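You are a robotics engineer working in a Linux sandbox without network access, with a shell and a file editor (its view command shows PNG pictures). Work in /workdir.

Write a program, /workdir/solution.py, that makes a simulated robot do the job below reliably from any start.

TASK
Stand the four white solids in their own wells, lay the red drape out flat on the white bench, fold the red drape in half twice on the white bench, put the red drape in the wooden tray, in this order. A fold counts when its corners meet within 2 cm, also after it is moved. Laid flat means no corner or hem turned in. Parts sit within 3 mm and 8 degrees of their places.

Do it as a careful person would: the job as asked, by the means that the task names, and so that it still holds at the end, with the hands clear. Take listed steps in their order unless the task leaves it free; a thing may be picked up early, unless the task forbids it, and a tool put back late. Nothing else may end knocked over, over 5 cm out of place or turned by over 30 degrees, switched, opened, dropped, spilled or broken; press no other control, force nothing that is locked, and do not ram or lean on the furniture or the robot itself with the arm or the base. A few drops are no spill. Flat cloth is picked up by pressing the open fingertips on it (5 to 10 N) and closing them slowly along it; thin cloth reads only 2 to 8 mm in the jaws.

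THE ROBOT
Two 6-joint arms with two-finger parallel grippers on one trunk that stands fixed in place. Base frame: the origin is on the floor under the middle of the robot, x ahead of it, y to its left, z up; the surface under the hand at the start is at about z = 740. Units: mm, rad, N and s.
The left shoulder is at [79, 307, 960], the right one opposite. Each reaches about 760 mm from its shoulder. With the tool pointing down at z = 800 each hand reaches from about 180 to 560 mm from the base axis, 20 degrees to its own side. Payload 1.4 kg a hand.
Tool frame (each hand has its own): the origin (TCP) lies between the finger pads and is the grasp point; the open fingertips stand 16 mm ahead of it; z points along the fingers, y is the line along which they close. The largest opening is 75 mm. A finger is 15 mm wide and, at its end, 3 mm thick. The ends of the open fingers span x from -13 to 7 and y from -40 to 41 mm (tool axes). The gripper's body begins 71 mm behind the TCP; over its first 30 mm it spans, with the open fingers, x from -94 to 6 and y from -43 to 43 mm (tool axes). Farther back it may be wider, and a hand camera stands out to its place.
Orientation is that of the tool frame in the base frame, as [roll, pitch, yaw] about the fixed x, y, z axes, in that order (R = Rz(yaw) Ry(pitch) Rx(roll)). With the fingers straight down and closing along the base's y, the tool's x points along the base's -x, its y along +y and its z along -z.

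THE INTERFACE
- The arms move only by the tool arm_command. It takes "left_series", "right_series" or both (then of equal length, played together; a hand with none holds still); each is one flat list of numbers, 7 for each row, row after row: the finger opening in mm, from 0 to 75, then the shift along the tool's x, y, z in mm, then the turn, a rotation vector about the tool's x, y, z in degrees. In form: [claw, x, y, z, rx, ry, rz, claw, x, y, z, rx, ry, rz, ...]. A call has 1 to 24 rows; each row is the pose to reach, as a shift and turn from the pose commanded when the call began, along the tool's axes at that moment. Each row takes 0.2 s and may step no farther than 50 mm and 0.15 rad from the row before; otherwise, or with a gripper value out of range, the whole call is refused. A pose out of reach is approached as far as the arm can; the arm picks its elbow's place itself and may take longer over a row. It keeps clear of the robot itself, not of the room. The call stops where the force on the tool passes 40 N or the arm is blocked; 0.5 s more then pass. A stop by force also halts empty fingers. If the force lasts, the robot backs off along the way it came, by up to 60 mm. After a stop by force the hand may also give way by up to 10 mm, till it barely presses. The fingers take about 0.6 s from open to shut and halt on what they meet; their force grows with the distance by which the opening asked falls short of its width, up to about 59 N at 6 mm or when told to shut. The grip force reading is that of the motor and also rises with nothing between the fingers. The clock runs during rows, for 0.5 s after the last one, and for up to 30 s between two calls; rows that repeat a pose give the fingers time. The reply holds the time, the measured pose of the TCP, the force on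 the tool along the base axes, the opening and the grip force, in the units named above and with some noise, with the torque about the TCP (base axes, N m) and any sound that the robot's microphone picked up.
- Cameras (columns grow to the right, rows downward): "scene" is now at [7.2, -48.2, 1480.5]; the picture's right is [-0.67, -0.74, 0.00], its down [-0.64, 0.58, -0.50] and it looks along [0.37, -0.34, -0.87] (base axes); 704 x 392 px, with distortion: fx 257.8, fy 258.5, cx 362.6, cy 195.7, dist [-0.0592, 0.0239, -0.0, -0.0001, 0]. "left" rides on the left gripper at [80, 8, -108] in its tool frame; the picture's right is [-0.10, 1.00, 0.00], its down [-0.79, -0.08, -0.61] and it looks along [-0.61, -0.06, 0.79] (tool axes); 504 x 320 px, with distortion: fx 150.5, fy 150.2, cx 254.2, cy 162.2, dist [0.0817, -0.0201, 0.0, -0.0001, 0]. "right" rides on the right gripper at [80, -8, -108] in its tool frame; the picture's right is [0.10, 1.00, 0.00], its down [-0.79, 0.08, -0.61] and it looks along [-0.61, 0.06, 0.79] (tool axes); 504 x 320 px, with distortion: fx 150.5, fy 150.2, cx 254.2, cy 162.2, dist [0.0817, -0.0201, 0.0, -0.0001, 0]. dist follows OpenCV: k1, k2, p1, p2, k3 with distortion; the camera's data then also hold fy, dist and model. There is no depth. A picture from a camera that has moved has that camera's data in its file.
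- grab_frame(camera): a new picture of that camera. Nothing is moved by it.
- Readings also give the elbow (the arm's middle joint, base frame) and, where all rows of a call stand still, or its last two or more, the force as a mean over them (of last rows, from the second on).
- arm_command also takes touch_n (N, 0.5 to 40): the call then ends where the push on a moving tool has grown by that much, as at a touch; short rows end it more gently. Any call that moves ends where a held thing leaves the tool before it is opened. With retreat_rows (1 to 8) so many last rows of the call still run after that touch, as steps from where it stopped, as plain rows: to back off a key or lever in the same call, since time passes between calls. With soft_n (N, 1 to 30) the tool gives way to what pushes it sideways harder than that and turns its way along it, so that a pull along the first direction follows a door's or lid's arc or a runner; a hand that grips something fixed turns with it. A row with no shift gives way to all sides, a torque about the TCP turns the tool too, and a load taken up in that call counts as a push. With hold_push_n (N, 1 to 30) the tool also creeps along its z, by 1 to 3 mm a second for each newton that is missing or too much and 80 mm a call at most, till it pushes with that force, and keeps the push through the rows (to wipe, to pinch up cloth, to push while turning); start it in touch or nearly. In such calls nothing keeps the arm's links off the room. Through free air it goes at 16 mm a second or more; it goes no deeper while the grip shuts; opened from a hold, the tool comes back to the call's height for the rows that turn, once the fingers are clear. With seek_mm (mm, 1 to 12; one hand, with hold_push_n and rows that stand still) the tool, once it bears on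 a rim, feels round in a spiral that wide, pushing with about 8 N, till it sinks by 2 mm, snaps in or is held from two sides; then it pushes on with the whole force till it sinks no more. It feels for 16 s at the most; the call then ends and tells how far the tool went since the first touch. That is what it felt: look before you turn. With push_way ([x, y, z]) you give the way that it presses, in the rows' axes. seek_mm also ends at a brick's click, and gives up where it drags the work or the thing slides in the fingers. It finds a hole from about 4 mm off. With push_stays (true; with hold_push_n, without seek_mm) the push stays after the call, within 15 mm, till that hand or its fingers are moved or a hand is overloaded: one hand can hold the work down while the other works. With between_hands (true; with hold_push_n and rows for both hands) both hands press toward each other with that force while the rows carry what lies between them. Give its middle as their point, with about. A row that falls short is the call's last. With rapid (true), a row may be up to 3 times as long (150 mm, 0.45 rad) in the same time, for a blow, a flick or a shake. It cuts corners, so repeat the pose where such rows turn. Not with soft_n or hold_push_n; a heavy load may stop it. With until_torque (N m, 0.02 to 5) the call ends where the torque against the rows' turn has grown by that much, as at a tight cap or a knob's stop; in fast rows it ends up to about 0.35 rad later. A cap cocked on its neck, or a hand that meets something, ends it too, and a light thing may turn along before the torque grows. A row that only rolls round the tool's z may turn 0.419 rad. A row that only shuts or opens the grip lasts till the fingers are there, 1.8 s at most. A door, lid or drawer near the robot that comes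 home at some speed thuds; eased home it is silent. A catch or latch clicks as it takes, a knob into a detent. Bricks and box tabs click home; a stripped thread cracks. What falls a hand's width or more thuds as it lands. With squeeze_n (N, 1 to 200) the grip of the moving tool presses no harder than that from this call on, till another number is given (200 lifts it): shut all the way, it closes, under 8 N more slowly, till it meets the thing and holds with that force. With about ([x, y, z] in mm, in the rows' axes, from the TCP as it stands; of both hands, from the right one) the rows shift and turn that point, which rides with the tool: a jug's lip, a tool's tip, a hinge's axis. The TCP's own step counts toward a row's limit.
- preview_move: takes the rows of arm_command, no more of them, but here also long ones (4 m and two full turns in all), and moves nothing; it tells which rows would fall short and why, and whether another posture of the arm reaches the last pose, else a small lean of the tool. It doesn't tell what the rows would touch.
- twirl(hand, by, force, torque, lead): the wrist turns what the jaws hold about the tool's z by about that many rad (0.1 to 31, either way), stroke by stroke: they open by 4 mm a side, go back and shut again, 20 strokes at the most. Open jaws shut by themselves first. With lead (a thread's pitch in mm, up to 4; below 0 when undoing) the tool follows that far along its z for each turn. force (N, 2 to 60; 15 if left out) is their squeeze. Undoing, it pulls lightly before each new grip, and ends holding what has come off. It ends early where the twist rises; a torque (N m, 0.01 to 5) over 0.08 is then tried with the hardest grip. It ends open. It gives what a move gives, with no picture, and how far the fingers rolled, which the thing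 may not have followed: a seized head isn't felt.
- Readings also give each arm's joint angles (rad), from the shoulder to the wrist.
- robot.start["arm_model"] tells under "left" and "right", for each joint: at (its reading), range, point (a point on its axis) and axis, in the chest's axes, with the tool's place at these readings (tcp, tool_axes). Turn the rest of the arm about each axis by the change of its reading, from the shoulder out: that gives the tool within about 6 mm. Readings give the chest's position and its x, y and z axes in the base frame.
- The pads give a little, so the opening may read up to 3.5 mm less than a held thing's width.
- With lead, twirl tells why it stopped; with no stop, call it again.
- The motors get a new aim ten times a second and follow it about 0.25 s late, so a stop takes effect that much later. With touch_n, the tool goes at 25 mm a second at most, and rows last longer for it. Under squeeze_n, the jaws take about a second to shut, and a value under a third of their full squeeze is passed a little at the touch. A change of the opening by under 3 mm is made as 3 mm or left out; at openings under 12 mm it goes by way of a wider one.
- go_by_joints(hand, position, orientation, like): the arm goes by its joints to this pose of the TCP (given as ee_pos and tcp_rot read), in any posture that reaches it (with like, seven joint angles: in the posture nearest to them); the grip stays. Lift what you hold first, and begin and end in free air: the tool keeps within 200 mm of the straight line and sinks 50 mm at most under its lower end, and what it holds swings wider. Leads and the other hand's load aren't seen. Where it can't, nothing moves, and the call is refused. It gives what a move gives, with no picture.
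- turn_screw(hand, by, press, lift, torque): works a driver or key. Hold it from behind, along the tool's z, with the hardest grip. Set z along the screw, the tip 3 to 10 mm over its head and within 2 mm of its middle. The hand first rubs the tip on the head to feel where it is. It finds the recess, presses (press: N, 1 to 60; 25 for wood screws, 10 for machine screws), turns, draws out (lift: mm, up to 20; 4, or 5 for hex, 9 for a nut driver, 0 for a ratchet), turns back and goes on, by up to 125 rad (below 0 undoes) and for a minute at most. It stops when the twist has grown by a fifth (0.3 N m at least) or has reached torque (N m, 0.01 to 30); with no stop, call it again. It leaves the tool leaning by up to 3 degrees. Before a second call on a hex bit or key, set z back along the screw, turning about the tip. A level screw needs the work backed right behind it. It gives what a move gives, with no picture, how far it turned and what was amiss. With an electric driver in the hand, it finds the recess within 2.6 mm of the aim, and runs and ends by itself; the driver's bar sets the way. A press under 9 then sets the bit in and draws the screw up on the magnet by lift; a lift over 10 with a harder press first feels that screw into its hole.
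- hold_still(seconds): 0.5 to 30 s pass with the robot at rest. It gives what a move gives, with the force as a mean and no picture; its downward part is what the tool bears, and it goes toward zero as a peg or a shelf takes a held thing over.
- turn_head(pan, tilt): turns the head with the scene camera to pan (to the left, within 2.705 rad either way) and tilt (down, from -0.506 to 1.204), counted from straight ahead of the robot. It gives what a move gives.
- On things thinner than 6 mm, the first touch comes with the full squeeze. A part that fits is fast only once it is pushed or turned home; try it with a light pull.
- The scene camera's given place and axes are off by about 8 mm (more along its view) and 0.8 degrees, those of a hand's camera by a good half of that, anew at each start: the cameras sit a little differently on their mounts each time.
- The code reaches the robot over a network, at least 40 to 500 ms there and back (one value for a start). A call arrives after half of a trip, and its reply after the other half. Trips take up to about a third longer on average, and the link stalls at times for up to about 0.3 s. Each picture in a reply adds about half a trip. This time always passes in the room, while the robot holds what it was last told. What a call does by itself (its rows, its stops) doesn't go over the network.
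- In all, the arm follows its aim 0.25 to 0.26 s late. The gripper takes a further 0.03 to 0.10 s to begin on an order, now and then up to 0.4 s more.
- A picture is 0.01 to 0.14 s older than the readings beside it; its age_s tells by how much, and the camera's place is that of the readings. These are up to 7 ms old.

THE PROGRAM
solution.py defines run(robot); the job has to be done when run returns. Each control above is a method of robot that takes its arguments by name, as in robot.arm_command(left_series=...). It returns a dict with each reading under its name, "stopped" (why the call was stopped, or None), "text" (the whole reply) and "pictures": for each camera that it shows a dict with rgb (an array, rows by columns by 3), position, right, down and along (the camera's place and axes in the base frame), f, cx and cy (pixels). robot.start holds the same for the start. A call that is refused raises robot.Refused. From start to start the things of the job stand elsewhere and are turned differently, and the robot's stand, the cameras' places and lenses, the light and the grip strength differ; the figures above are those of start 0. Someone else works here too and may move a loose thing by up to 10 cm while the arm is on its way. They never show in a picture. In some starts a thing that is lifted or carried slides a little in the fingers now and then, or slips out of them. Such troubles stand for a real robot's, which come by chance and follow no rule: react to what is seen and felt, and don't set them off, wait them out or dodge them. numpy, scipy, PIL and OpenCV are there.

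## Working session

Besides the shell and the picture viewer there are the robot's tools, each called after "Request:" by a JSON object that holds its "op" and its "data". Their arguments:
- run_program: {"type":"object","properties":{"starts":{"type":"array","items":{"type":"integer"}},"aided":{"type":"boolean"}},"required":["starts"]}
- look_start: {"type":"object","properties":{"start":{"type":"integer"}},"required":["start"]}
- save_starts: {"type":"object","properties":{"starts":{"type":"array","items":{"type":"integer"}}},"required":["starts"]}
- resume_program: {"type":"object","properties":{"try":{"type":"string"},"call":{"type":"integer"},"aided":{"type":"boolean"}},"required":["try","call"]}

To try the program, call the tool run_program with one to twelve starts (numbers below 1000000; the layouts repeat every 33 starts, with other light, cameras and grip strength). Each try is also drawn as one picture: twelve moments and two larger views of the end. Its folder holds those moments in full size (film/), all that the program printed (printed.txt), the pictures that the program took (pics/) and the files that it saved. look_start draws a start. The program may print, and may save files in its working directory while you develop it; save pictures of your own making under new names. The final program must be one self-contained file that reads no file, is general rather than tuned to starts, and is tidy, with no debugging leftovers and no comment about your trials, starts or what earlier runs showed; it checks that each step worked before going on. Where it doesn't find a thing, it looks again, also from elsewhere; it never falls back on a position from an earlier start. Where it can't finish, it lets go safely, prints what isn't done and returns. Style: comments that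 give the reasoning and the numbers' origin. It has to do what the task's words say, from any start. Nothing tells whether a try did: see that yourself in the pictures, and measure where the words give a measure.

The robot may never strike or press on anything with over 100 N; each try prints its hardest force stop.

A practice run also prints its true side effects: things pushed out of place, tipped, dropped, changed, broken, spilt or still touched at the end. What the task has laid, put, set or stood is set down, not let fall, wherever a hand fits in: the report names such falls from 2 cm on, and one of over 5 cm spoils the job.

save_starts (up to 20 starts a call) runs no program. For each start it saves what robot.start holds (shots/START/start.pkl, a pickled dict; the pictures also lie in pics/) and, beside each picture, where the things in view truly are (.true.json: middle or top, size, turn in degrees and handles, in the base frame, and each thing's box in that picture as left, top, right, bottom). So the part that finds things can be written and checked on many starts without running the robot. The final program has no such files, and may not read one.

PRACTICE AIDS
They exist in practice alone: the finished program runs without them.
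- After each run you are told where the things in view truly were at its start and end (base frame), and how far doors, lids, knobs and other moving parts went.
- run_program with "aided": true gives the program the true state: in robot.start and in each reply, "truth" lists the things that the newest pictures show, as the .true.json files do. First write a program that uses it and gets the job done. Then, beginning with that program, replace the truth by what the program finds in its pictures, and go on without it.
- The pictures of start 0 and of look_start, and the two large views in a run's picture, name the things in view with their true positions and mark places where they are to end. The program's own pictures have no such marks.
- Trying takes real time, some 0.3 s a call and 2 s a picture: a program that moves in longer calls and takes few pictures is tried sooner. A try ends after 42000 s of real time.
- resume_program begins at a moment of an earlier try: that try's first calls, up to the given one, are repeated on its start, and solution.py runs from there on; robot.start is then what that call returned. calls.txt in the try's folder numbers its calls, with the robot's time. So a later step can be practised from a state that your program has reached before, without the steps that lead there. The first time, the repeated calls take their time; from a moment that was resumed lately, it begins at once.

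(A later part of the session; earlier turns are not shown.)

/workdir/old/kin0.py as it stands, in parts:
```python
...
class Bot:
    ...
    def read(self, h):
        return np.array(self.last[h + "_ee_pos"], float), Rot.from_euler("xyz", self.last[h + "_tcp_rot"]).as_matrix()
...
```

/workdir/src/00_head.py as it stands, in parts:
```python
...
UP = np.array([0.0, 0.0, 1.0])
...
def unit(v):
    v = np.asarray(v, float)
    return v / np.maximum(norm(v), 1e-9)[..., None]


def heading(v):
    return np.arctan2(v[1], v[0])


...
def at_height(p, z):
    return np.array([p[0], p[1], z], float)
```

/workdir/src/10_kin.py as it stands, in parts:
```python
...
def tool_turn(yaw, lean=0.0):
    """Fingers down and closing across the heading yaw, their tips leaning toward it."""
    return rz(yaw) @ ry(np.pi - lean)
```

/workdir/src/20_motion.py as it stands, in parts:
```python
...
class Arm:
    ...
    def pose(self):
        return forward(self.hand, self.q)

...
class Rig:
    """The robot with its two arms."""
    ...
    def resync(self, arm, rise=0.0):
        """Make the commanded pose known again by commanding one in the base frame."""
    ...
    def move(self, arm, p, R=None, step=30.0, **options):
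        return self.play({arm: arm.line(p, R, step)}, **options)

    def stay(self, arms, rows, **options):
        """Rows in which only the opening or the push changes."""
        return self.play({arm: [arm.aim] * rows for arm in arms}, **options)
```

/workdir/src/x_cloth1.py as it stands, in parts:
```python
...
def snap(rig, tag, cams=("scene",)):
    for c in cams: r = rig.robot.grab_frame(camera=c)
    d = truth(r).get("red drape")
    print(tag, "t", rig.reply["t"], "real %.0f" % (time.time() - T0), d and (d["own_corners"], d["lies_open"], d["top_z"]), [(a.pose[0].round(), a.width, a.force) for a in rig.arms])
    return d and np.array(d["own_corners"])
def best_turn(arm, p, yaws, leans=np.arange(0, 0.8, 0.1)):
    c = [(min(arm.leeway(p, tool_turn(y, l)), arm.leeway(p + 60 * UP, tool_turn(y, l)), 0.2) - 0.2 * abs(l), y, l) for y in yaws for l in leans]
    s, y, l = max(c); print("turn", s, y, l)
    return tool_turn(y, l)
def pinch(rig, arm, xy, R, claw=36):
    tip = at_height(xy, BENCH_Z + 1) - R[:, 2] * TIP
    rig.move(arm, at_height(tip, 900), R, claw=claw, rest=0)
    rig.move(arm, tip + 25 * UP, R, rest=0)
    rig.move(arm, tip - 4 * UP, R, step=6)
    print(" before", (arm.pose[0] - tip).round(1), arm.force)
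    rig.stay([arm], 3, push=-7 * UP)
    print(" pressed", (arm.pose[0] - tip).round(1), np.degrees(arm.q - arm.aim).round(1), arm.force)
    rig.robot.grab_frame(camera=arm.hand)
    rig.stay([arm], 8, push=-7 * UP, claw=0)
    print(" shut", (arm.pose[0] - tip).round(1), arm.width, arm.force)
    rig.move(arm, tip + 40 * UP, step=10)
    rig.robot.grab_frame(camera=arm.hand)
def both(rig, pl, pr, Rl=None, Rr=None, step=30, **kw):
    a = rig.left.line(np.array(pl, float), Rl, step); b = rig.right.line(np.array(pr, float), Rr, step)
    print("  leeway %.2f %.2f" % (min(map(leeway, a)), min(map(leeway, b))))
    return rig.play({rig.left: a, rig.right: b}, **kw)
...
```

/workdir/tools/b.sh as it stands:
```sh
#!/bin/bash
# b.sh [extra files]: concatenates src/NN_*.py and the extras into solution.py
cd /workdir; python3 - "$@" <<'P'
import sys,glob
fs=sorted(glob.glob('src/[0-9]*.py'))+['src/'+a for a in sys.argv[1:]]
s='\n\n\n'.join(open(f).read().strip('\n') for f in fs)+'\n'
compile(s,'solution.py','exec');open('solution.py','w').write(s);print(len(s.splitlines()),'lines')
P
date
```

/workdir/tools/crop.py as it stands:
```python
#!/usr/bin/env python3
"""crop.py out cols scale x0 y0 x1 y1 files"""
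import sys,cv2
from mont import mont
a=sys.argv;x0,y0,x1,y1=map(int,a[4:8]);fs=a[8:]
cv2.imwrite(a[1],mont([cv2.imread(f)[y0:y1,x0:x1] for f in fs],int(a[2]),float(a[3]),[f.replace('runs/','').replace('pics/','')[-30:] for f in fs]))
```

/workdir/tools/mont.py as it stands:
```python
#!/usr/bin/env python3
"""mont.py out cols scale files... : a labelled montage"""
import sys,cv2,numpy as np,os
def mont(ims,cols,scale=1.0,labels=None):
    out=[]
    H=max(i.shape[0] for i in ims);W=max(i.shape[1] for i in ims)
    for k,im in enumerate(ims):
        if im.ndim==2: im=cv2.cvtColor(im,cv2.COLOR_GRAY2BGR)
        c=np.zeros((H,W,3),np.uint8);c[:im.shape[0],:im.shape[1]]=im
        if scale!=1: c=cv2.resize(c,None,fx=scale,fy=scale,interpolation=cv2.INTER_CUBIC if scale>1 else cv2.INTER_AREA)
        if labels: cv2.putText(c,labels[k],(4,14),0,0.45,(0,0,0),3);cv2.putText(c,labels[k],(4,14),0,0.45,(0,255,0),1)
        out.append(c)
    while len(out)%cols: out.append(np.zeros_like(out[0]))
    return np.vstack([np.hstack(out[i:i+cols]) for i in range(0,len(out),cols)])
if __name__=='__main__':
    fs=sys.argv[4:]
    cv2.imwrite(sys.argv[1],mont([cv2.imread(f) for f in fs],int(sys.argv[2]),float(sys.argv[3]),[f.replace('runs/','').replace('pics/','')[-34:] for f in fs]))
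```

View /workdir/v/a.jpg

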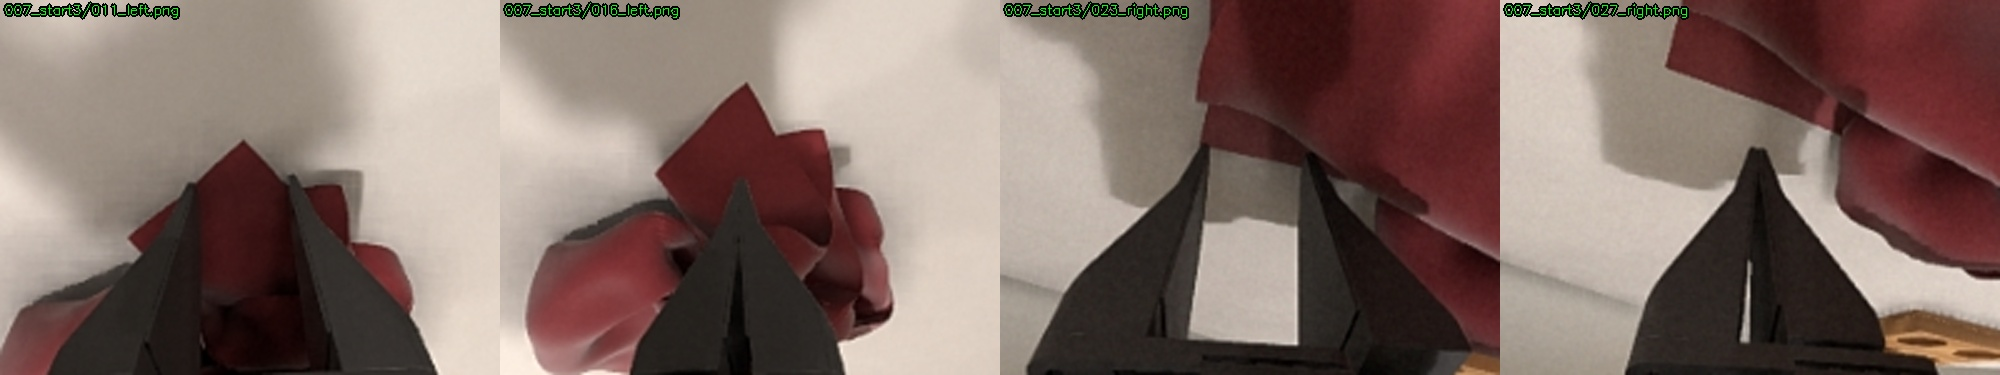

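```bash
cd /workdir && python3 - <<'E'
s=open('src/x_cloth1.py').read()
s=s.replace("tip - 4 * UP, R, step=6","tip - 1 * UP, R, step=5").replace("-7 * UP","-4 * UP")
s=s.replace(""", [(a.pose[0].round(), a.width, a.force) for a in rig.arms])""",""", [(a.pose[0].round().tolist(), a.width) for a in rig.arms])""")
s=s.replace("    rig.move(arm, tip + 40 * UP, step=10)\n","    rig.robot.grab_frame(camera=arm.hand)\n    rig.move(arm, tip + 40 * UP, step=10)\n")
s+='''
_log = open("log.txt", "w")
def print(*a):
    _log.write(" ".join(map(str, a)).replace(".0,", ",").replace(".0]", "]") + "\\n"); _log.flush()
'''
open('src/x_cloth1.py','w').write(s)
E
cat > src/x_run.py <<'E'
def run(robot):
    rig = Rig(robot); L, R = rig.arms
    for a in rig.arms: rig.resync(a)
    both(rig, [250, 450, 980], [250, -350, 980], tool_turn(0.5), tool_turn(0))
    c = snap(rig, "start")
    d = unit(c[3] - c[1]); d[2] = 0
    pinch(rig, R, c[3] - 40 * d, best_turn(R, c[3], [heading(d) + 2.3]), 40)
    rig.move(R, np.array([480, -60, 800.]))
    c = snap(rig, "one")
    pinch(rig, L, c[1] + 38 * d, best_turn(L, c[1], [heading(d)]), 40)
    snap(rig, "both")
    both(rig, [400, 250, 1030], [400, -50, 1030], tool_turn(-0.6, 0.5), tool_turn(0.8, 0.5))
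    robot.turn_head(pan=0.1, tilt=0.95)
    snap(rig, "up")
    for w in (400, 440, 470):
        both(rig, [400, 100 + w / 2, 1050], [400, 100 - w / 2, 1050], step=15)
        snap(rig, f"wide{w}")
    both(rig, [530, 325, 1000], [530, -125, 1000], tool_turn(-0.3, 0.6), tool_turn(0.6, 0.6))
    both(rig, [280, 325, 830], [280, -125, 830], tool_turn(-0.6, 0.2), tool_turn(0.8, 0.2), step=20)
    snap(rig, "laid", ("left", "right", "scene"))
E
tools/b.sh x_cloth1.py x_run.py
```

```text
348 lines
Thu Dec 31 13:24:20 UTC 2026
```

Request:
{"op": "run_program", "data": {"starts": [3,36,69], "aided": true}}

```text
start 3: the program ran to its end; ended at 60 s after 39 calls; force stops 0; side effects: drape is still touched; picture: runs/008_start3/film.png
truly, at the start (base frame, mm): wooden holder middle [518.0, 488.0, 752.0], turned 123.0 degrees; white cube middle [228.0, 381.0, 770.0], turned -77.0 degrees; white cylinder middle [336.0, 376.0, 783.0], turned 109.0 degrees; white six-sided prism middle [278.0, 503.0, 779.0], turned -68.0 degrees; white ball middle [209.0, 463.0, 774.0], turned -77.0 degrees; red drape middle [380.0, 122.0, 759.0], its own corners [[412.0, 154.0, 741.0], [303.0, 226.0, 741.0], [370.0, 54.0, 741.0], [491.0, 42.0, 741.0]], 25% lying open; white bench top [496.0, 140.0, 740.0], turned 90.0 degrees; drape tray top [343.0, -281.0, 745.0], turned -92.0 degrees; parts board middle [257.0, 431.0, 747.0], turned -77.0 degrees; wooden tray middle [343.0, -281.0, 754.0], turned -92.0 degrees
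truly, at the end (base frame, mm): wooden holder middle [518.0, 488.0, 752.0], turned 123.0 degrees; white cube middle [228.0, 381.0, 770.0], turned -77.0 degrees; white cylinder middle [336.0, 376.0, 783.0], turned 109.0 degrees; white six-sided prism middle [278.0, 503.0, 779.0], turned -68.0 degrees; white ball middle [209.0, 463.0, 774.0], turned -77.0 degrees; red drape middle [409.0, 269.0, 760.0], its own corners [[401.0, 319.0, 741.0], [261.0, 350.0, 825.0], [421.0, 206.0, 741.0], [484.0, 86.0, 741.0]], 27% lying open; white bench top [496.0, 140.0, 740.0], turned 90.0 degrees; drape tray top [343.0, -281.0, 745.0], turned -92.0 degrees; parts board middle [257.0, 431.0, 747.0], turned -77.0 degrees; wooden tray middle [343.0, -281.0, 754.0], turned -92.0 degrees

start 36: the program ran to its end; ended at 64 s after 39 calls; force stops 0; side effects: none; picture: runs/008_start36/film.png
truly, at the start (base frame, mm): wooden holder middle [518.0, 488.0, 752.0], turned 123.0 degrees; white cube middle [228.0, 381.0, 770.0], turned -77.0 degrees; white cylinder middle [336.0, 376.0, 783.0], turned 109.0 degrees; white six-sided prism middle [278.0, 503.0, 779.0], turned -68.0 degrees; white ball middle [209.0, 463.0, 774.0], turned -77.0 degrees; red drape middle [380.0, 122.0, 759.0], its own corners [[412.0, 154.0, 741.0], [303.0, 226.0, 741.0], [370.0, 54.0, 741.0], [491.0, 42.0, 741.0]], 25% lying open; white bench top [496.0, 140.0, 740.0], turned 90.0 degrees; drape tray top [343.0, -281.0, 745.0], turned -92.0 degrees; parts board middle [257.0, 431.0, 747.0], turned -77.0 degrees; wooden tray middle [343.0, -281.0, 754.0], turned -92.0 degrees
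truly, at the end (base frame, mm): wooden holder middle [518.0, 488.0, 752.0], turned 123.0 degrees; white cube middle [228.0, 381.0, 770.0], turned -77.0 degrees; white cylinder middle [336.0, 376.0, 783.0], turned 109.0 degrees; white six-sided prism middle [278.0, 503.0, 779.0], turned -68.0 degrees; white ball middle [209.0, 463.0, 774.0], turned -77.0 degrees; red drape middle [386.0, 140.0, 757.0], its own corners [[412.0, 161.0, 741.0], [294.0, 233.0, 741.0], [374.0, 59.0, 741.0], [503.0, 46.0, 741.0]], 25% lying open; white bench top [496.0, 140.0, 740.0], turned 90.0 degrees; drape tray top [343.0, -281.0, 745.0], turned -92.0 degrees; parts board middle [257.0, 431.0, 747.0], turned -77.0 degrees; wooden tray middle [343.0, -281.0, 754.0], turned -92.0 degrees

start 69: the program ran to its end; ended at 70 s after 39 calls; force stops 0; side effects: none; picture: runs/008_start69/film.png
truly, at the start (base frame, mm): wooden holder middle [518.0, 488.0, 752.0], turned 123.0 degrees; white cube middle [228.0, 381.0, 770.0], turned -77.0 degrees; white cylinder middle [336.0, 377.0, 783.0], turned 109.0 degrees; white six-sided prism middle [278.0, 503.0, 779.0], turned -68.0 degrees; white ball middle [208.0, 463.0, 774.0], turned -77.0 degrees; red drape middle [380.0, 122.0, 759.0], its own corners [[412.0, 155.0, 741.0], [303.0, 226.0, 741.0], [370.0, 54.0, 741.0], [491.0, 42.0, 741.0]], 25% lying open; white bench top [496.0, 140.0, 740.0], turned 90.0 degrees; drape tray top [344.0, -281.0, 745.0], turned -92.0 degrees; parts board middle [257.0, 431.0, 747.0], turned -77.0 degrees; wooden tray middle [344.0, -281.0, 754.0], turned -92.0 degrees
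truly, at the end (base frame, mm): wooden holder middle [518.0, 488.0, 752.0], turned 123.0 degrees; white cube middle [228.0, 381.0, 770.0], turned -77.0 degrees; white cylinder middle [336.0, 377.0, 783.0], turned 109.0 degrees; white six-sided prism middle [278.0, 503.0, 779.0], turned -68.0 degrees; white ball middle [208.0, 463.0, 774.0], turned -77.0 degrees; red drape middle [384.0, 123.0, 756.0], its own corners [[412.0, 155.0, 741.0], [303.0, 230.0, 741.0], [371.0, 52.0, 741.0], [507.0, 41.0, 741.0]], 26% lying open; white bench top [496.0, 140.0, 740.0], turned 90.0 degrees; drape tray top [344.0, -281.0, 745.0], turned -92.0 degrees; parts board middle [257.0, 431.0, 747.0], turned -77.0 degrees; wooden tray middle [344.0, -281.0, 754.0], turned -92.0 degrees
```

```bash
cd /workdir; cat runs/008*/log.txt | grep -v leeway;  tools/crop.py v/a.jpg 6 1.6 155 80 355 230 $(for d in runs/008*; do ls $d/pics/*{left,right}.png | grep -v 000_ | sort | head -6; done)
```

```text
start t 5.6 real 4 ([[412, 154, 741], [303, 226, 741], [370, 54, 741], [491, 42, 741]], 0.25, 808.0) [([249, 448, 979], 75.0), ([246, -353, 979], 75.0)]
turn 0.1 1.5253541103936528 0.5
 before [-0.3  3.   4.7] [1.4 1.3 4.8]
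 pressed [-0.5  3.1  3.6] [ 0.3 -0.5 -0.1  0.1 -0.1  0. ] [ 3.1  1.  10. ]
 shut [-2.3  4.5  2.1] 0.0 [1.4 0.1 9.5]
one t 25.4 real 59 ([[412, 154, 741], [303, 226, 741], [370, 52, 741], [506, 43, 741]], 0.27, 808.0) [([249, 448, 978], 75.0), ([478, -64, 797], 0.0)]
turn 0.2 -0.7746458896063471 0.0
 before [-3.6  0.5  0.9] [0.  0.7 5.6]
 pressed [-3.8  0.1  0.4] [-0.  -0.3  0.1  0.8 -0.7 -0.4] [0.  0.1 8.8]
 shut [-3.6  0.7  0.3] 1.6 [-0.5  0.6 10.2]
both t 40.7 real 130 ([[412, 155, 741], [327, 224, 795], [370, 52, 741], [507, 43, 741]], 0.26, 800.0) [([330, 198, 797], 1.6), ([477, -65, 798], 0.0)]
up t 44.5 real 159 ([[408, 273, 741], [387, 270, 1018], [387, 97, 741], [501, 36, 741]], 0.24, 1021.0) [([401, 249, 1029], 1.6), ([400, -49, 1031], 0.0)]
wide400 t 48.4 real 171 ([[404, 313, 742], [385, 321, 1037], [397, 162, 741], [490, 55, 741]], 0.25, 1040.0) [([399, 299, 1048], 1.6), ([401, -99, 1049], 0.0)]
wide440 t 50.4 real 184 ([[400, 314, 743], [385, 341, 1036], [401, 196, 741], [487, 73, 741]], 0.25, 1039.0) [([399, 319, 1047], 1.6), ([401, -119, 1049], 0.0)]
wide470 t 52.1 real 195 ([[401, 318, 743], [386, 357, 1037], [406, 215, 741], [484, 87, 741]], 0.24, 1040.0) [([400, 335, 1048], 1.6), ([402, -134, 1051], 0.0)]
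laid t 59.1 real 231 ([[401, 319, 741], [261, 350, 825], [421, 206, 741], [484, 86, 741]], 0.27, 825.0) [([275, 325, 829], 1.6), ([279, -123, 829], 0.0)]
start t 5.6 real 5 ([[412, 154, 741], [303, 226, 741], [370, 54, 741], [491, 42, 741]], 0.25, 808.0) [([249, 449, 979], 74.9), ([249, -350, 980], 74.9)]
turn 0.1 1.5253541103936528 0.5
 before [-0.1  2.7  4.7] [ 0.  -0.7  4.6]
 pressed [-0.1  2.9  3.7] [ 0.2 -0.5 -0.   0.  -0.  -0. ] [3.6 1.4 9.3]
 shut [-2.   4.2  2. ] 0.0 [2.4 1.3 9.3]
one t 26.3 real 57 ([[412, 154, 741], [303, 226, 741], [370, 52, 741], [509, 44, 741]], 0.27, 808.0) [([250, 450, 980], 74.9), ([480, -63, 797], 0.0)]
turn 0.2 -0.7746458896063471 0.0
 before [-3.6  0.8  0.9] [0.1 0.1 4.8]
 pressed [-3.7  0.7  0.5] [ 0.2 -0.4  0.4  0.6 -0.  -0.2] [ 1.   0.6 10.1]
 shut [-4.6  0.5 -0.3] 0.0 [ 0.  -0.3 10. ]
both t 43.6 real 155 ([[413, 157, 741], [301, 230, 741], [371, 52, 741], [509, 44, 741]], 0.26, 829.0) [([328, 199, 795], 0.0), ([478, -64, 797], 0.0)]
up t 47.6 real 170 ([[412, 161, 741], [294, 233, 741], [374, 59, 741], [503, 46, 741]], 0.25, 822.0) [([400, 249, 1030], 0.0), ([401, -49, 1032], 0.0)]
wide400 t 51.6 real 172 ([[412, 161, 741], [294, 233, 741], [374, 59, 741], [503, 46, 741]], 0.25, 822.0) [([399, 299, 1050], 0.0), ([402, -100, 1049], 0.0)]
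wide440 t 53.7 real 174 ([[412, 161, 741], [294, 233, 741], [374, 59, 741], [503, 46, 741]], 0.25, 822.0) [([400, 319, 1049], 0.0), ([401, -120, 1049], 0.0)]
wide470 t 55.7 real 176 ([[412, 161, 741], [294, 233, 741], [374, 59, 741], [503, 46, 741]], 0.25, 822.0) [([400, 336, 1050], 0.0), ([402, -135, 1049], 0.0)]
laid t 62.9 real 183 ([[412, 161, 741], [294, 233, 741], [374, 59, 741], [503, 46, 741]], 0.25, 822.0) [([278, 325, 829], 0.0), ([277, -127, 828], 0.0)]
start t 5.8 real 4 ([[412, 155, 741], [303, 226, 741], [370, 54, 741], [491, 42, 741]], 0.25, 808.0) [([249, 449, 978], 75.0), ([249, -351, 977], 75.0)]
turn 0.1 1.5253541103936528 0.5
 before [-0.9  3.2  4.8] [1.3 1.  4.4]
 pressed [-1.   3.6  3.6] [ 0.3 -0.5  0.1 -0.1 -0.3 -0. ] [ 4.1  1.7 10.8]
 shut [-1.9  4.   2. ] 0.0 [-0.1 -0.6  8.4]
one t 26.9 real 54 ([[412, 155, 741], [302, 226, 741], [370, 53, 741], [507, 41, 741]], 0.27, 808.0) [([248, 450, 978], 75.0), ([476, -66, 795], 0.0)]
turn 0.2 -0.7746458896063471 0.0
 before [-3.5  0.1  1. ] [0.1 0.3 5.5]
 pressed [-3.6 -0.   0.6] [ 0.3 -0.4  0.3  0.6  0.1  0.2] [ 0.6 -0.1  9.5]
 shut [-4.3  0.3 -0.2] 1.7 [ 0.1  0.5 10.9]
both t 48.0 real 172 ([[412, 155, 741], [303, 230, 741], [371, 52, 741], [507, 41, 741]], 0.26, 803.0) [([328, 198, 796], 0.0), ([475, -66, 796], 0.0)]
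up t 52.4 real 176 ([[412, 155, 741], [303, 230, 741], [371, 52, 741], [507, 41, 741]], 0.26, 803.0) [([400, 251, 1030], 0.0), ([400, -50, 1030], 0.0)]
wide400 t 56.5 real 179 ([[412, 155, 741], [303, 230, 741], [371, 52, 741], [507, 41, 741]], 0.26, 803.0) [([400, 300, 1049], 0.0), ([402, -101, 1049], 0.0)]
wide440 t 58.7 real 181 ([[412, 155, 741], [303, 230, 741], [371, 52, 741], [507, 41, 741]], 0.26, 803.0) [([400, 320, 1050], 0.0), ([401, -120, 1050], 0.0)]
wide470 t 60.9 real 183 ([[412, 155, 741], [303, 230, 741], [371, 52, 741], [507, 41, 741]], 0.26, 803.0) [([400, 335, 1049], 0.0), ([402, -135, 1049], 0.0)]
laid t 68.3 real 190 ([[412, 155, 741], [303, 230, 741], [371, 52, 741], [507, 41, 741]], 0.26, 803.0) [([277, 325, 828], 0.0), ([278, -126, 829], 0.0)]
```

View /workdir/v/a.jpg

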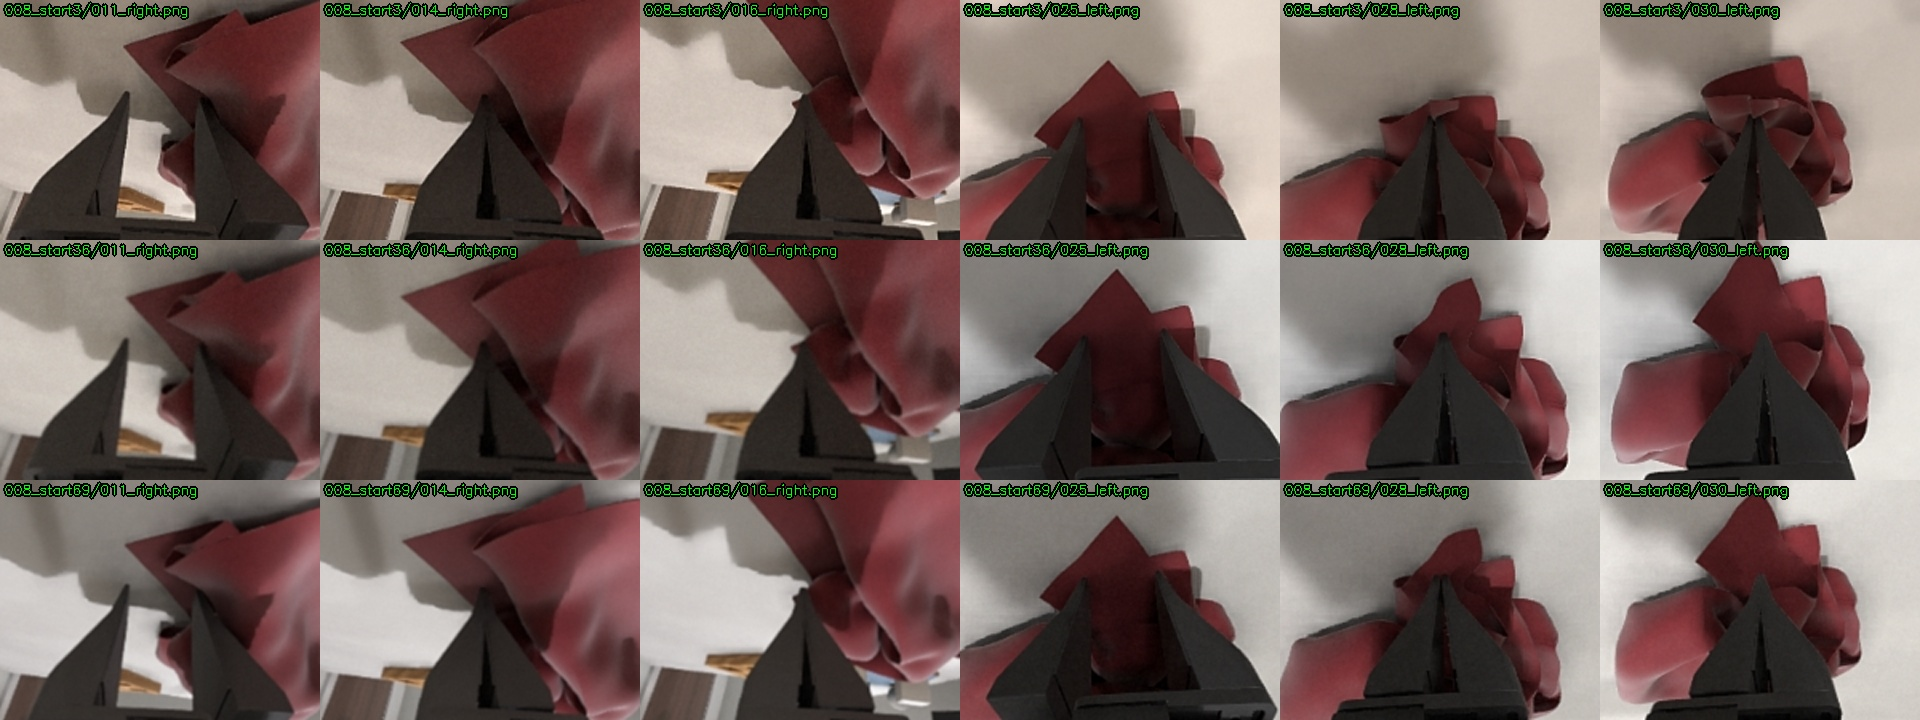

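```bash
cd /workdir && python3 - <<'E'
s=open('src/x_run.py').read()
s=s.replace("c[3] - 40 * d, best_turn(R, c[3], [heading(d) + 2.3]), 40)","c[3] + [-42, 5, 0], best_turn(R, c[3], [heading(d) + 2.3]), 70)")
s=s.replace("c[1] + 38 * d, best_turn(L, c[1], [heading(d)]), 40)","c[1] + [18, -22, 0], best_turn(L, c[1], [0]), 60)")
open('src/x_run.py','w').write(s)
s=open('src/x_cloth1.py').read()
s=s.replace("rig.stay([arm], 8,","rig.stay([arm], 12,")
open('src/x_cloth1.py','w').write(s)
E
tools/b.sh x_cloth1.py x_run.py
```

```text
348 lines
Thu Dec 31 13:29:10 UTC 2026
```

Request:
{"op": "run_program", "data": {"starts": [3,36], "aided": true}}

```text
start 3: the program ran to its end; ended at 75 s after 39 calls; force stops 0; side effects: drape is still touched; picture: runs/009_start3/film.png
truly, at the start (base frame, mm): wooden holder middle [518.0, 488.0, 752.0], turned 123.0 degrees; white cube middle [228.0, 381.0, 770.0], turned -77.0 degrees; white cylinder middle [336.0, 376.0, 783.0], turned 109.0 degrees; white six-sided prism middle [278.0, 503.0, 779.0], turned -68.0 degrees; white ball middle [209.0, 463.0, 774.0], turned -77.0 degrees; red drape middle [380.0, 122.0, 759.0], its own corners [[412.0, 154.0, 741.0], [303.0, 226.0, 741.0], [370.0, 54.0, 741.0], [491.0, 42.0, 741.0]], 25% lying open; white bench top [496.0, 140.0, 740.0], turned 90.0 degrees; drape tray top [343.0, -281.0, 745.0], turned -92.0 degrees; parts board middle [257.0, 431.0, 747.0], turned -77.0 degrees; wooden tray middle [343.0, -281.0, 754.0], turned -92.0 degrees
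truly, at the end (base frame, mm): wooden holder middle [518.0, 488.0, 752.0], turned 123.0 degrees; white cube middle [228.0, 381.0, 770.0], turned -77.0 degrees; white cylinder middle [336.0, 376.0, 783.0], turned 109.0 degrees; white six-sided prism middle [278.0, 503.0, 779.0], turned -68.0 degrees; white ball middle [209.0, 463.0, 774.0], turned -77.0 degrees; red drape middle [306.0, 81.0, 783.0], its own corners [[482.0, 186.0, 741.0], [266.0, 320.0, 812.0], [280.0, 41.0, 741.0], [357.0, -151.0, 783.0]], 48% lying open; white bench top [496.0, 140.0, 740.0], turned 90.0 degrees; drape tray top [343.0, -281.0, 745.0], turned -92.0 degrees; parts board middle [257.0, 431.0, 747.0], turned -77.0 degrees; wooden tray middle [343.0, -281.0, 754.0], turned -92.0 degrees

start 36: the program ran to its end; ended at 67 s after 40 calls; force stops 0; side effects: drape is still touched; picture: runs/009_start36/film.png
truly, at the start (base frame, mm): wooden holder middle [518.0, 488.0, 752.0], turned 123.0 degrees; white cube middle [228.0, 381.0, 770.0], turned -77.0 degrees; white cylinder middle [336.0, 376.0, 783.0], turned 109.0 degrees; white six-sided prism middle [278.0, 503.0, 779.0], turned -68.0 degrees; white ball middle [209.0, 463.0, 774.0], turned -77.0 degrees; red drape middle [380.0, 122.0, 759.0], its own corners [[412.0, 154.0, 741.0], [303.0, 226.0, 741.0], [370.0, 54.0, 741.0], [491.0, 42.0, 741.0]], 25% lying open; white bench top [496.0, 140.0, 740.0], turned 90.0 degrees; drape tray top [343.0, -281.0, 745.0], turned -92.0 degrees; parts board middle [257.0, 431.0, 747.0], turned -77.0 degrees; wooden tray middle [343.0, -281.0, 754.0], turned -92.0 degrees
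truly, at the end (base frame, mm): wooden holder middle [518.0, 488.0, 752.0], turned 123.0 degrees; white cube middle [228.0, 381.0, 770.0], turned -77.0 degrees; white cylinder middle [336.0, 376.0, 783.0], turned 109.0 degrees; white six-sided prism middle [278.0, 503.0, 779.0], turned -68.0 degrees; white ball middle [209.0, 463.0, 774.0], turned -77.0 degrees; red drape middle [325.0, 83.0, 777.0], its own corners [[501.0, 143.0, 741.0], [262.0, 320.0, 820.0], [343.0, 41.0, 741.0], [341.0, -141.0, 743.0]], 45% lying open; white bench top [496.0, 140.0, 740.0], turned 90.0 degrees; drape tray top [343.0, -281.0, 745.0], turned -92.0 degrees; parts board middle [257.0, 431.0, 747.0], turned -77.0 degrees; wooden tray middle [343.0, -281.0, 754.0], turned -92.0 degrees
```

```bash
cd /workdir; cat runs/009*/log.txt | grep -v -E 'leeway|^turn|before|pressed' | cut -c1-125;  tools/crop.py v/a.jpg 6 1.6 155 80 355 230 $(for d in runs/009*; do ls $d/pics/*{left,right}.png | grep -v 000_ | sort | head -6; done); tools/crop.py v/b.jpg 4 1 120 0 600 340 $(for d in runs/009*; do ls $d/pics/*scene.png | tail -6 | sed -n '1p;2p;5p;6p'; done)
```

```text
start t 5.6 real 5 ([[412, 154, 741], [303, 226, 741], [370, 54, 741], [491, 42, 741]], 0.25, 808.0) [([248, 448, 980], 75.0)
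 shut [-3.8  4.1  2.5] 8.2 [-1.2 -1.4  9.2]
one t 34.5 real 140 ([[412, 154, 741], [304, 226, 741], [391, 27, 741], [584, -46, 741]], 0.38, 802.0) [([249, 448, 978], 75.
 shut [-4.1 -6.6  0.7] 3.9 [ 1.2 -0.3 10.1]
both t 55.1 real 208 ([[414, 156, 741], [309, 200, 781], [391, 26, 741], [584, -47, 741]], 0.38, 807.0) [([322, 199, 796], 2.
up t 58.8 real 222 ([[429, 111, 741], [395, 253, 1011], [394, 18, 836], [373, -75, 908]], 0.18, 1053.0) [([402, 249, 1029], 2
wide400 t 62.6 real 230 ([[398, 126, 741], [394, 302, 1031], [358, 42, 897], [370, -122, 930]], 0.19, 1074.0) [([400, 297, 10
wide440 t 64.7 real 236 ([[411, 122, 753], [391, 313, 1030], [357, 45, 929], [373, -138, 932]], 0.2, 1077.0) [([398, 309, 104
wide470 t 66.6 real 241 ([[415, 117, 763], [388, 318, 1029], [359, 46, 942], [376, -143, 932]], 0.2, 1078.0) [([395, 316, 104
laid t 73.6 real 267 ([[482, 186, 741], [266, 320, 812], [280, 41, 741], [357, -151, 783]], 0.48, 852.0) [([275, 313, 828], 2
start t 5.6 real 4 ([[412, 154, 741], [303, 226, 741], [370, 54, 741], [491, 42, 741]], 0.25, 808.0) [([249, 449, 979], 74.9)
 shut [-2.6  6.   2.6] 2.0 [-1.  -0.9  7.8]
one t 27.0 real 89 ([[412, 154, 741], [306, 226, 741], [406, 1, 741], [569, -15, 741]], 0.36, 809.0) [([250, 450, 980], 74.9)
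A move was stopped: stopped in row 11 (left hand): the held thing left the tool; the commanded pose is now the measured one
 shut [-1.  -4.2  1.5] 4.6 [-1.1  0.2  2. ]
both t 46.0 real 170 ([[414, 158, 741], [306, 204, 791], [408, -2, 741], [569, -15, 741]], 0.37, 810.0) [([323, 204, 797], 2.
up t 50.1 real 187 ([[443, 95, 741], [386, 259, 1017], [421, 40, 817], [390, -54, 887]], 0.18, 1056.0) [([399, 251, 1029], 2.
wide400 t 54.1 real 199 ([[419, 107, 744], [384, 303, 1036], [401, 52, 868], [387, -89, 910]], 0.16, 1075.0) [([398, 294, 104
wide440 t 56.3 real 207 ([[431, 109, 758], [384, 312, 1037], [404, 50, 883], [384, -101, 913]], 0.15, 1076.0) [([398, 305, 10
wide470 t 58.5 real 214 ([[432, 102, 769], [383, 318, 1037], [402, 49, 893], [389, -105, 916]], 0.15, 1076.0) [([397, 311, 10
laid t 65.6 real 243 ([[501, 143, 741], [262, 320, 820], [343, 41, 741], [341, -141, 743]], 0.45, 843.0) [([276, 310, 828], 2
```

View /workdir/v/a.jpg

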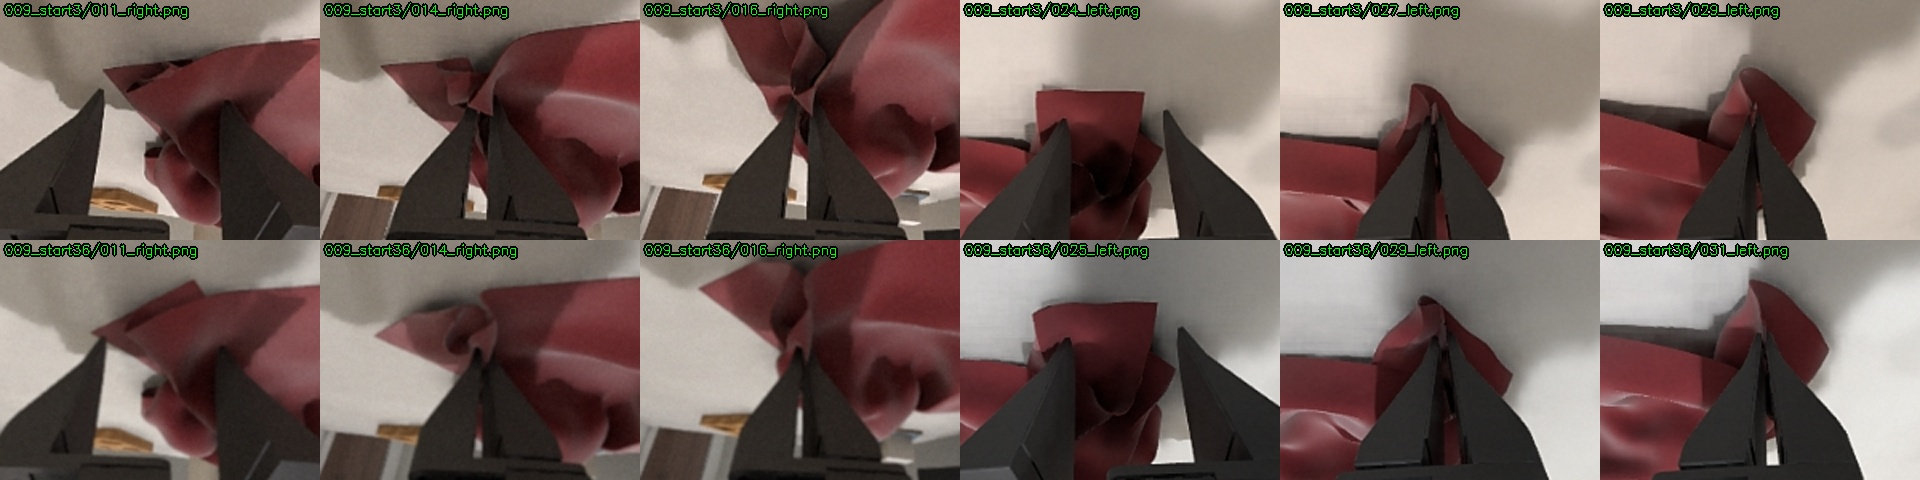

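View /workdir/v/b.jpg

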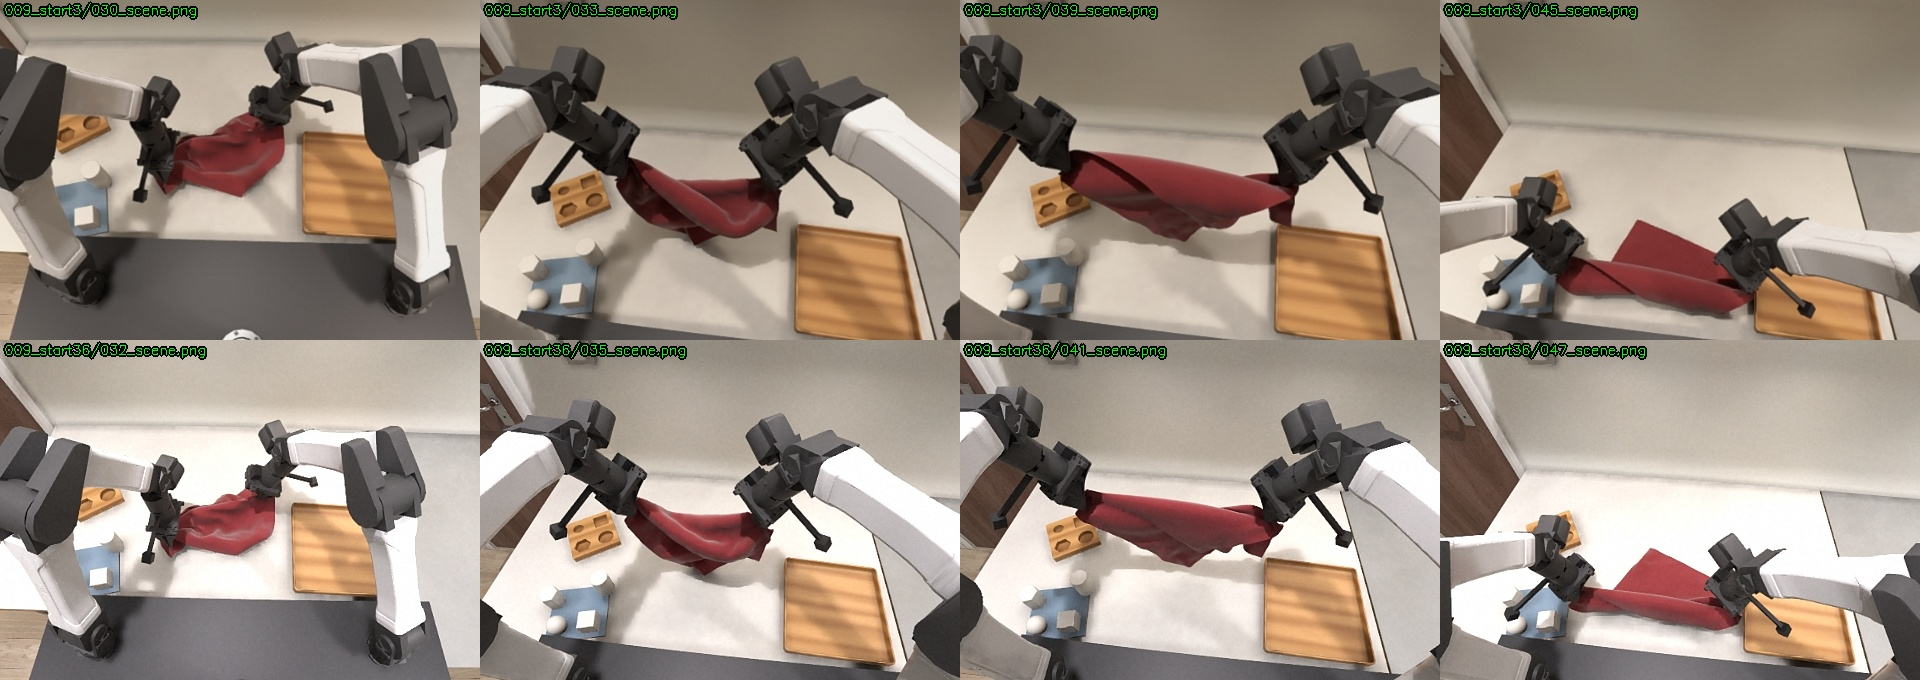

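```bash
cd /workdir && cat >> src/x_cloth1.py <<'E'
def begin(robot):
    rig = Rig(robot)
    for a in rig.arms:
        a.claw = 0.0 if a.width < 15 else a.width
        rig.resync(a)
    return rig, rig.left, rig.right
E
cat > src/x_run.py <<'E'
def run(robot):
    rig, L, R = begin(robot)
    robot.turn_head(pan=0.1, tilt=1.05)
    both(rig, [260, 300, 790], [280, -70, 790])
    rig.stay([R], 3, claw=70)
    rig.move(R, np.array([300, -150, 920.]))
    c = snap(rig, "released")
    d = unit(at_height(c[1] - c[0], 0)); n = np.cross(UP, d)
    pinch(rig, R, c[0] + 20 * d + 20 * n, best_turn(R, c[0], [heading(-n)]), 60)
    snap(rig, "got")
    both(rig, [380, 250, 1000], [480, 50, 1000], tool_turn(0, 0.3), tool_turn(0.5, 0.6))
    both(rig, [400, 260, 1100], [400, -60, 1100], tool_turn(0, 0.7), tool_turn(0, 0.7))
    snap(rig, "up")
    both(rig, [540, 265, 1080], [540, -65, 1080])
    snap(rig, "out")
    both(rig, [500, 265, 950], [500, -65, 950])
    both(rig, [330, 265, 810], [330, -65, 810], tool_turn(0, 0.2), tool_turn(0, 0.2), step=20)
    both(rig, [250, 265, 765], [250, -65, 765], tool_turn(0, 0), tool_turn(0, 0), step=20)
    snap(rig, "laid", ("left", "right", "scene"))
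    rig.stay([L, R], 4, claw=60)
    both(rig, [250, 275, 900], [250, -75, 900])
    snap(rig, "open", ("left", "right", "scene"))
    both(rig, [250, 450, 980], [250, -350, 980], tool_turn(0.5), tool_turn(0))
    snap(rig, "away")
E
tools/b.sh x_cloth1.py x_run.py; tail -5 runs/009_start3/calls.txt
```

```text
358 lines
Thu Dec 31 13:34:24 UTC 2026
35 69.2 s arm_command
36 73.6 s arm_command
37 73.8 s grab_frame
38 74.2 s grab_frame
39 74.6 s grab_frame
```

Request:
{"op": "resume_program", "data": {"try": "009_start3", "call": 36, "aided": true}}

```text
start 3: the program ran to its end; ended at 141 s after 36 calls; force stops 0; side effects: none; picture: runs/010_start3/film.png
truly, at the start (base frame, mm): wooden holder middle [518.0, 488.0, 752.0], turned 123.0 degrees; white cube middle [228.0, 381.0, 770.0], turned -77.0 degrees; white cylinder middle [336.0, 376.0, 783.0], turned 109.0 degrees; white six-sided prism middle [278.0, 503.0, 779.0], turned -68.0 degrees; white ball middle [209.0, 463.0, 774.0], turned -77.0 degrees; red drape middle [380.0, 122.0, 759.0], its own corners [[412.0, 154.0, 741.0], [303.0, 226.0, 741.0], [370.0, 54.0, 741.0], [491.0, 42.0, 741.0]], 25% lying open; white bench top [496.0, 140.0, 740.0], turned 90.0 degrees; drape tray top [343.0, -281.0, 745.0], turned -92.0 degrees; parts board middle [257.0, 431.0, 747.0], turned -77.0 degrees; wooden tray middle [343.0, -281.0, 754.0], turned -92.0 degrees
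truly, at the end (base frame, mm): wooden holder middle [518.0, 488.0, 752.0], turned 123.0 degrees; white cube middle [228.0, 381.0, 770.0], turned -77.0 degrees; white cylinder middle [336.0, 376.0, 783.0], turned 109.0 degrees; white six-sided prism middle [278.0, 503.0, 779.0], turned -68.0 degrees; white ball middle [209.0, 463.0, 774.0], turned -77.0 degrees; red drape middle [296.0, 56.0, 746.0], its own corners [[349.0, -44.0, 745.0], [234.0, 272.0, 741.0], [438.0, 221.0, 741.0], [416.0, -143.0, 742.0]], 50% lying open; white bench top [496.0, 140.0, 740.0], turned 90.0 degrees; drape tray top [343.0, -281.0, 745.0], turned -92.0 degrees; parts board middle [257.0, 431.0, 747.0], turned -77.0 degrees; wooden tray middle [343.0, -281.0, 754.0], turned -92.0 degrees
```

```bash
cd /workdir; cat runs/010*/log.txt | grep -v -E '^turn|before|pressed' | cut -c1-185;  tools/mont.py v/a.jpg 4 0.7 $(ls runs/010*/pics/*.png | tail -16)
```

```text
  leeway 0.45 0.83
released t 83.2 real 270 ([[486, 191, 741], [247, 311, 774], [283, 45, 741], [322, -140, 770]], 0.54, 807.0) [([256, 302, 790], 2.1), ([298, -151, 918], 69.9)]
 shut [-103.1 -120.6    2.1] 3.6 [-0.8  0.3 15.6]
got t 112.0 real 378 ([[499, 177, 741], [245, 310, 772], [283, 46, 741], [326, -140, 768]], 0.53, 805.0) [([254, 301, 789], 2.1), ([358, 61, 766], 1.7)]
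  leeway 0.42 0.08
  leeway 0.44 0.23
up t 118.4 real 398 ([[388, -56, 973], [393, 258, 1081], [401, 213, 844], [390, -102, 873]], 0.15, 1130.0) [([398, 258, 1099], 2.1), ([400, -52, 1102], 1.7)]
  leeway 0.32 -0.07
out t 121.1 real 407 ([[520, -49, 908], [535, 250, 1061], [542, 223, 814], [498, -114, 815]], 0.16, 1109.0) [([540, 254, 1078], 2.1), ([525, -63, 1041], 1.7)]
  leeway 0.43 0.20
  leeway 0.74 0.55
  leeway 0.56 0.78
laid t 129.7 real 440 ([[352, -36, 746], [238, 260, 750], [441, 227, 741], [416, -143, 742]], 0.48, 776.0) [([250, 259, 765], 2.1), ([253, -55, 766], 1.7)]
  leeway 0.54 0.51
open t 135.8 real 455 ([[349, -44, 745], [234, 272, 741], [438, 221, 741], [416, -143, 742]], 0.5, 771.0) [([249, 272, 902], 60.1), ([246, -74, 900], 59.5)]
  leeway 0.22 0.21
away t 140.2 real 458 ([[349, -44, 745], [234, 272, 741], [438, 221, 741], [416, -143, 742]], 0.5, 771.0) [([251, 451, 979], 60.1), ([248, -352, 978], 59.5)]
```

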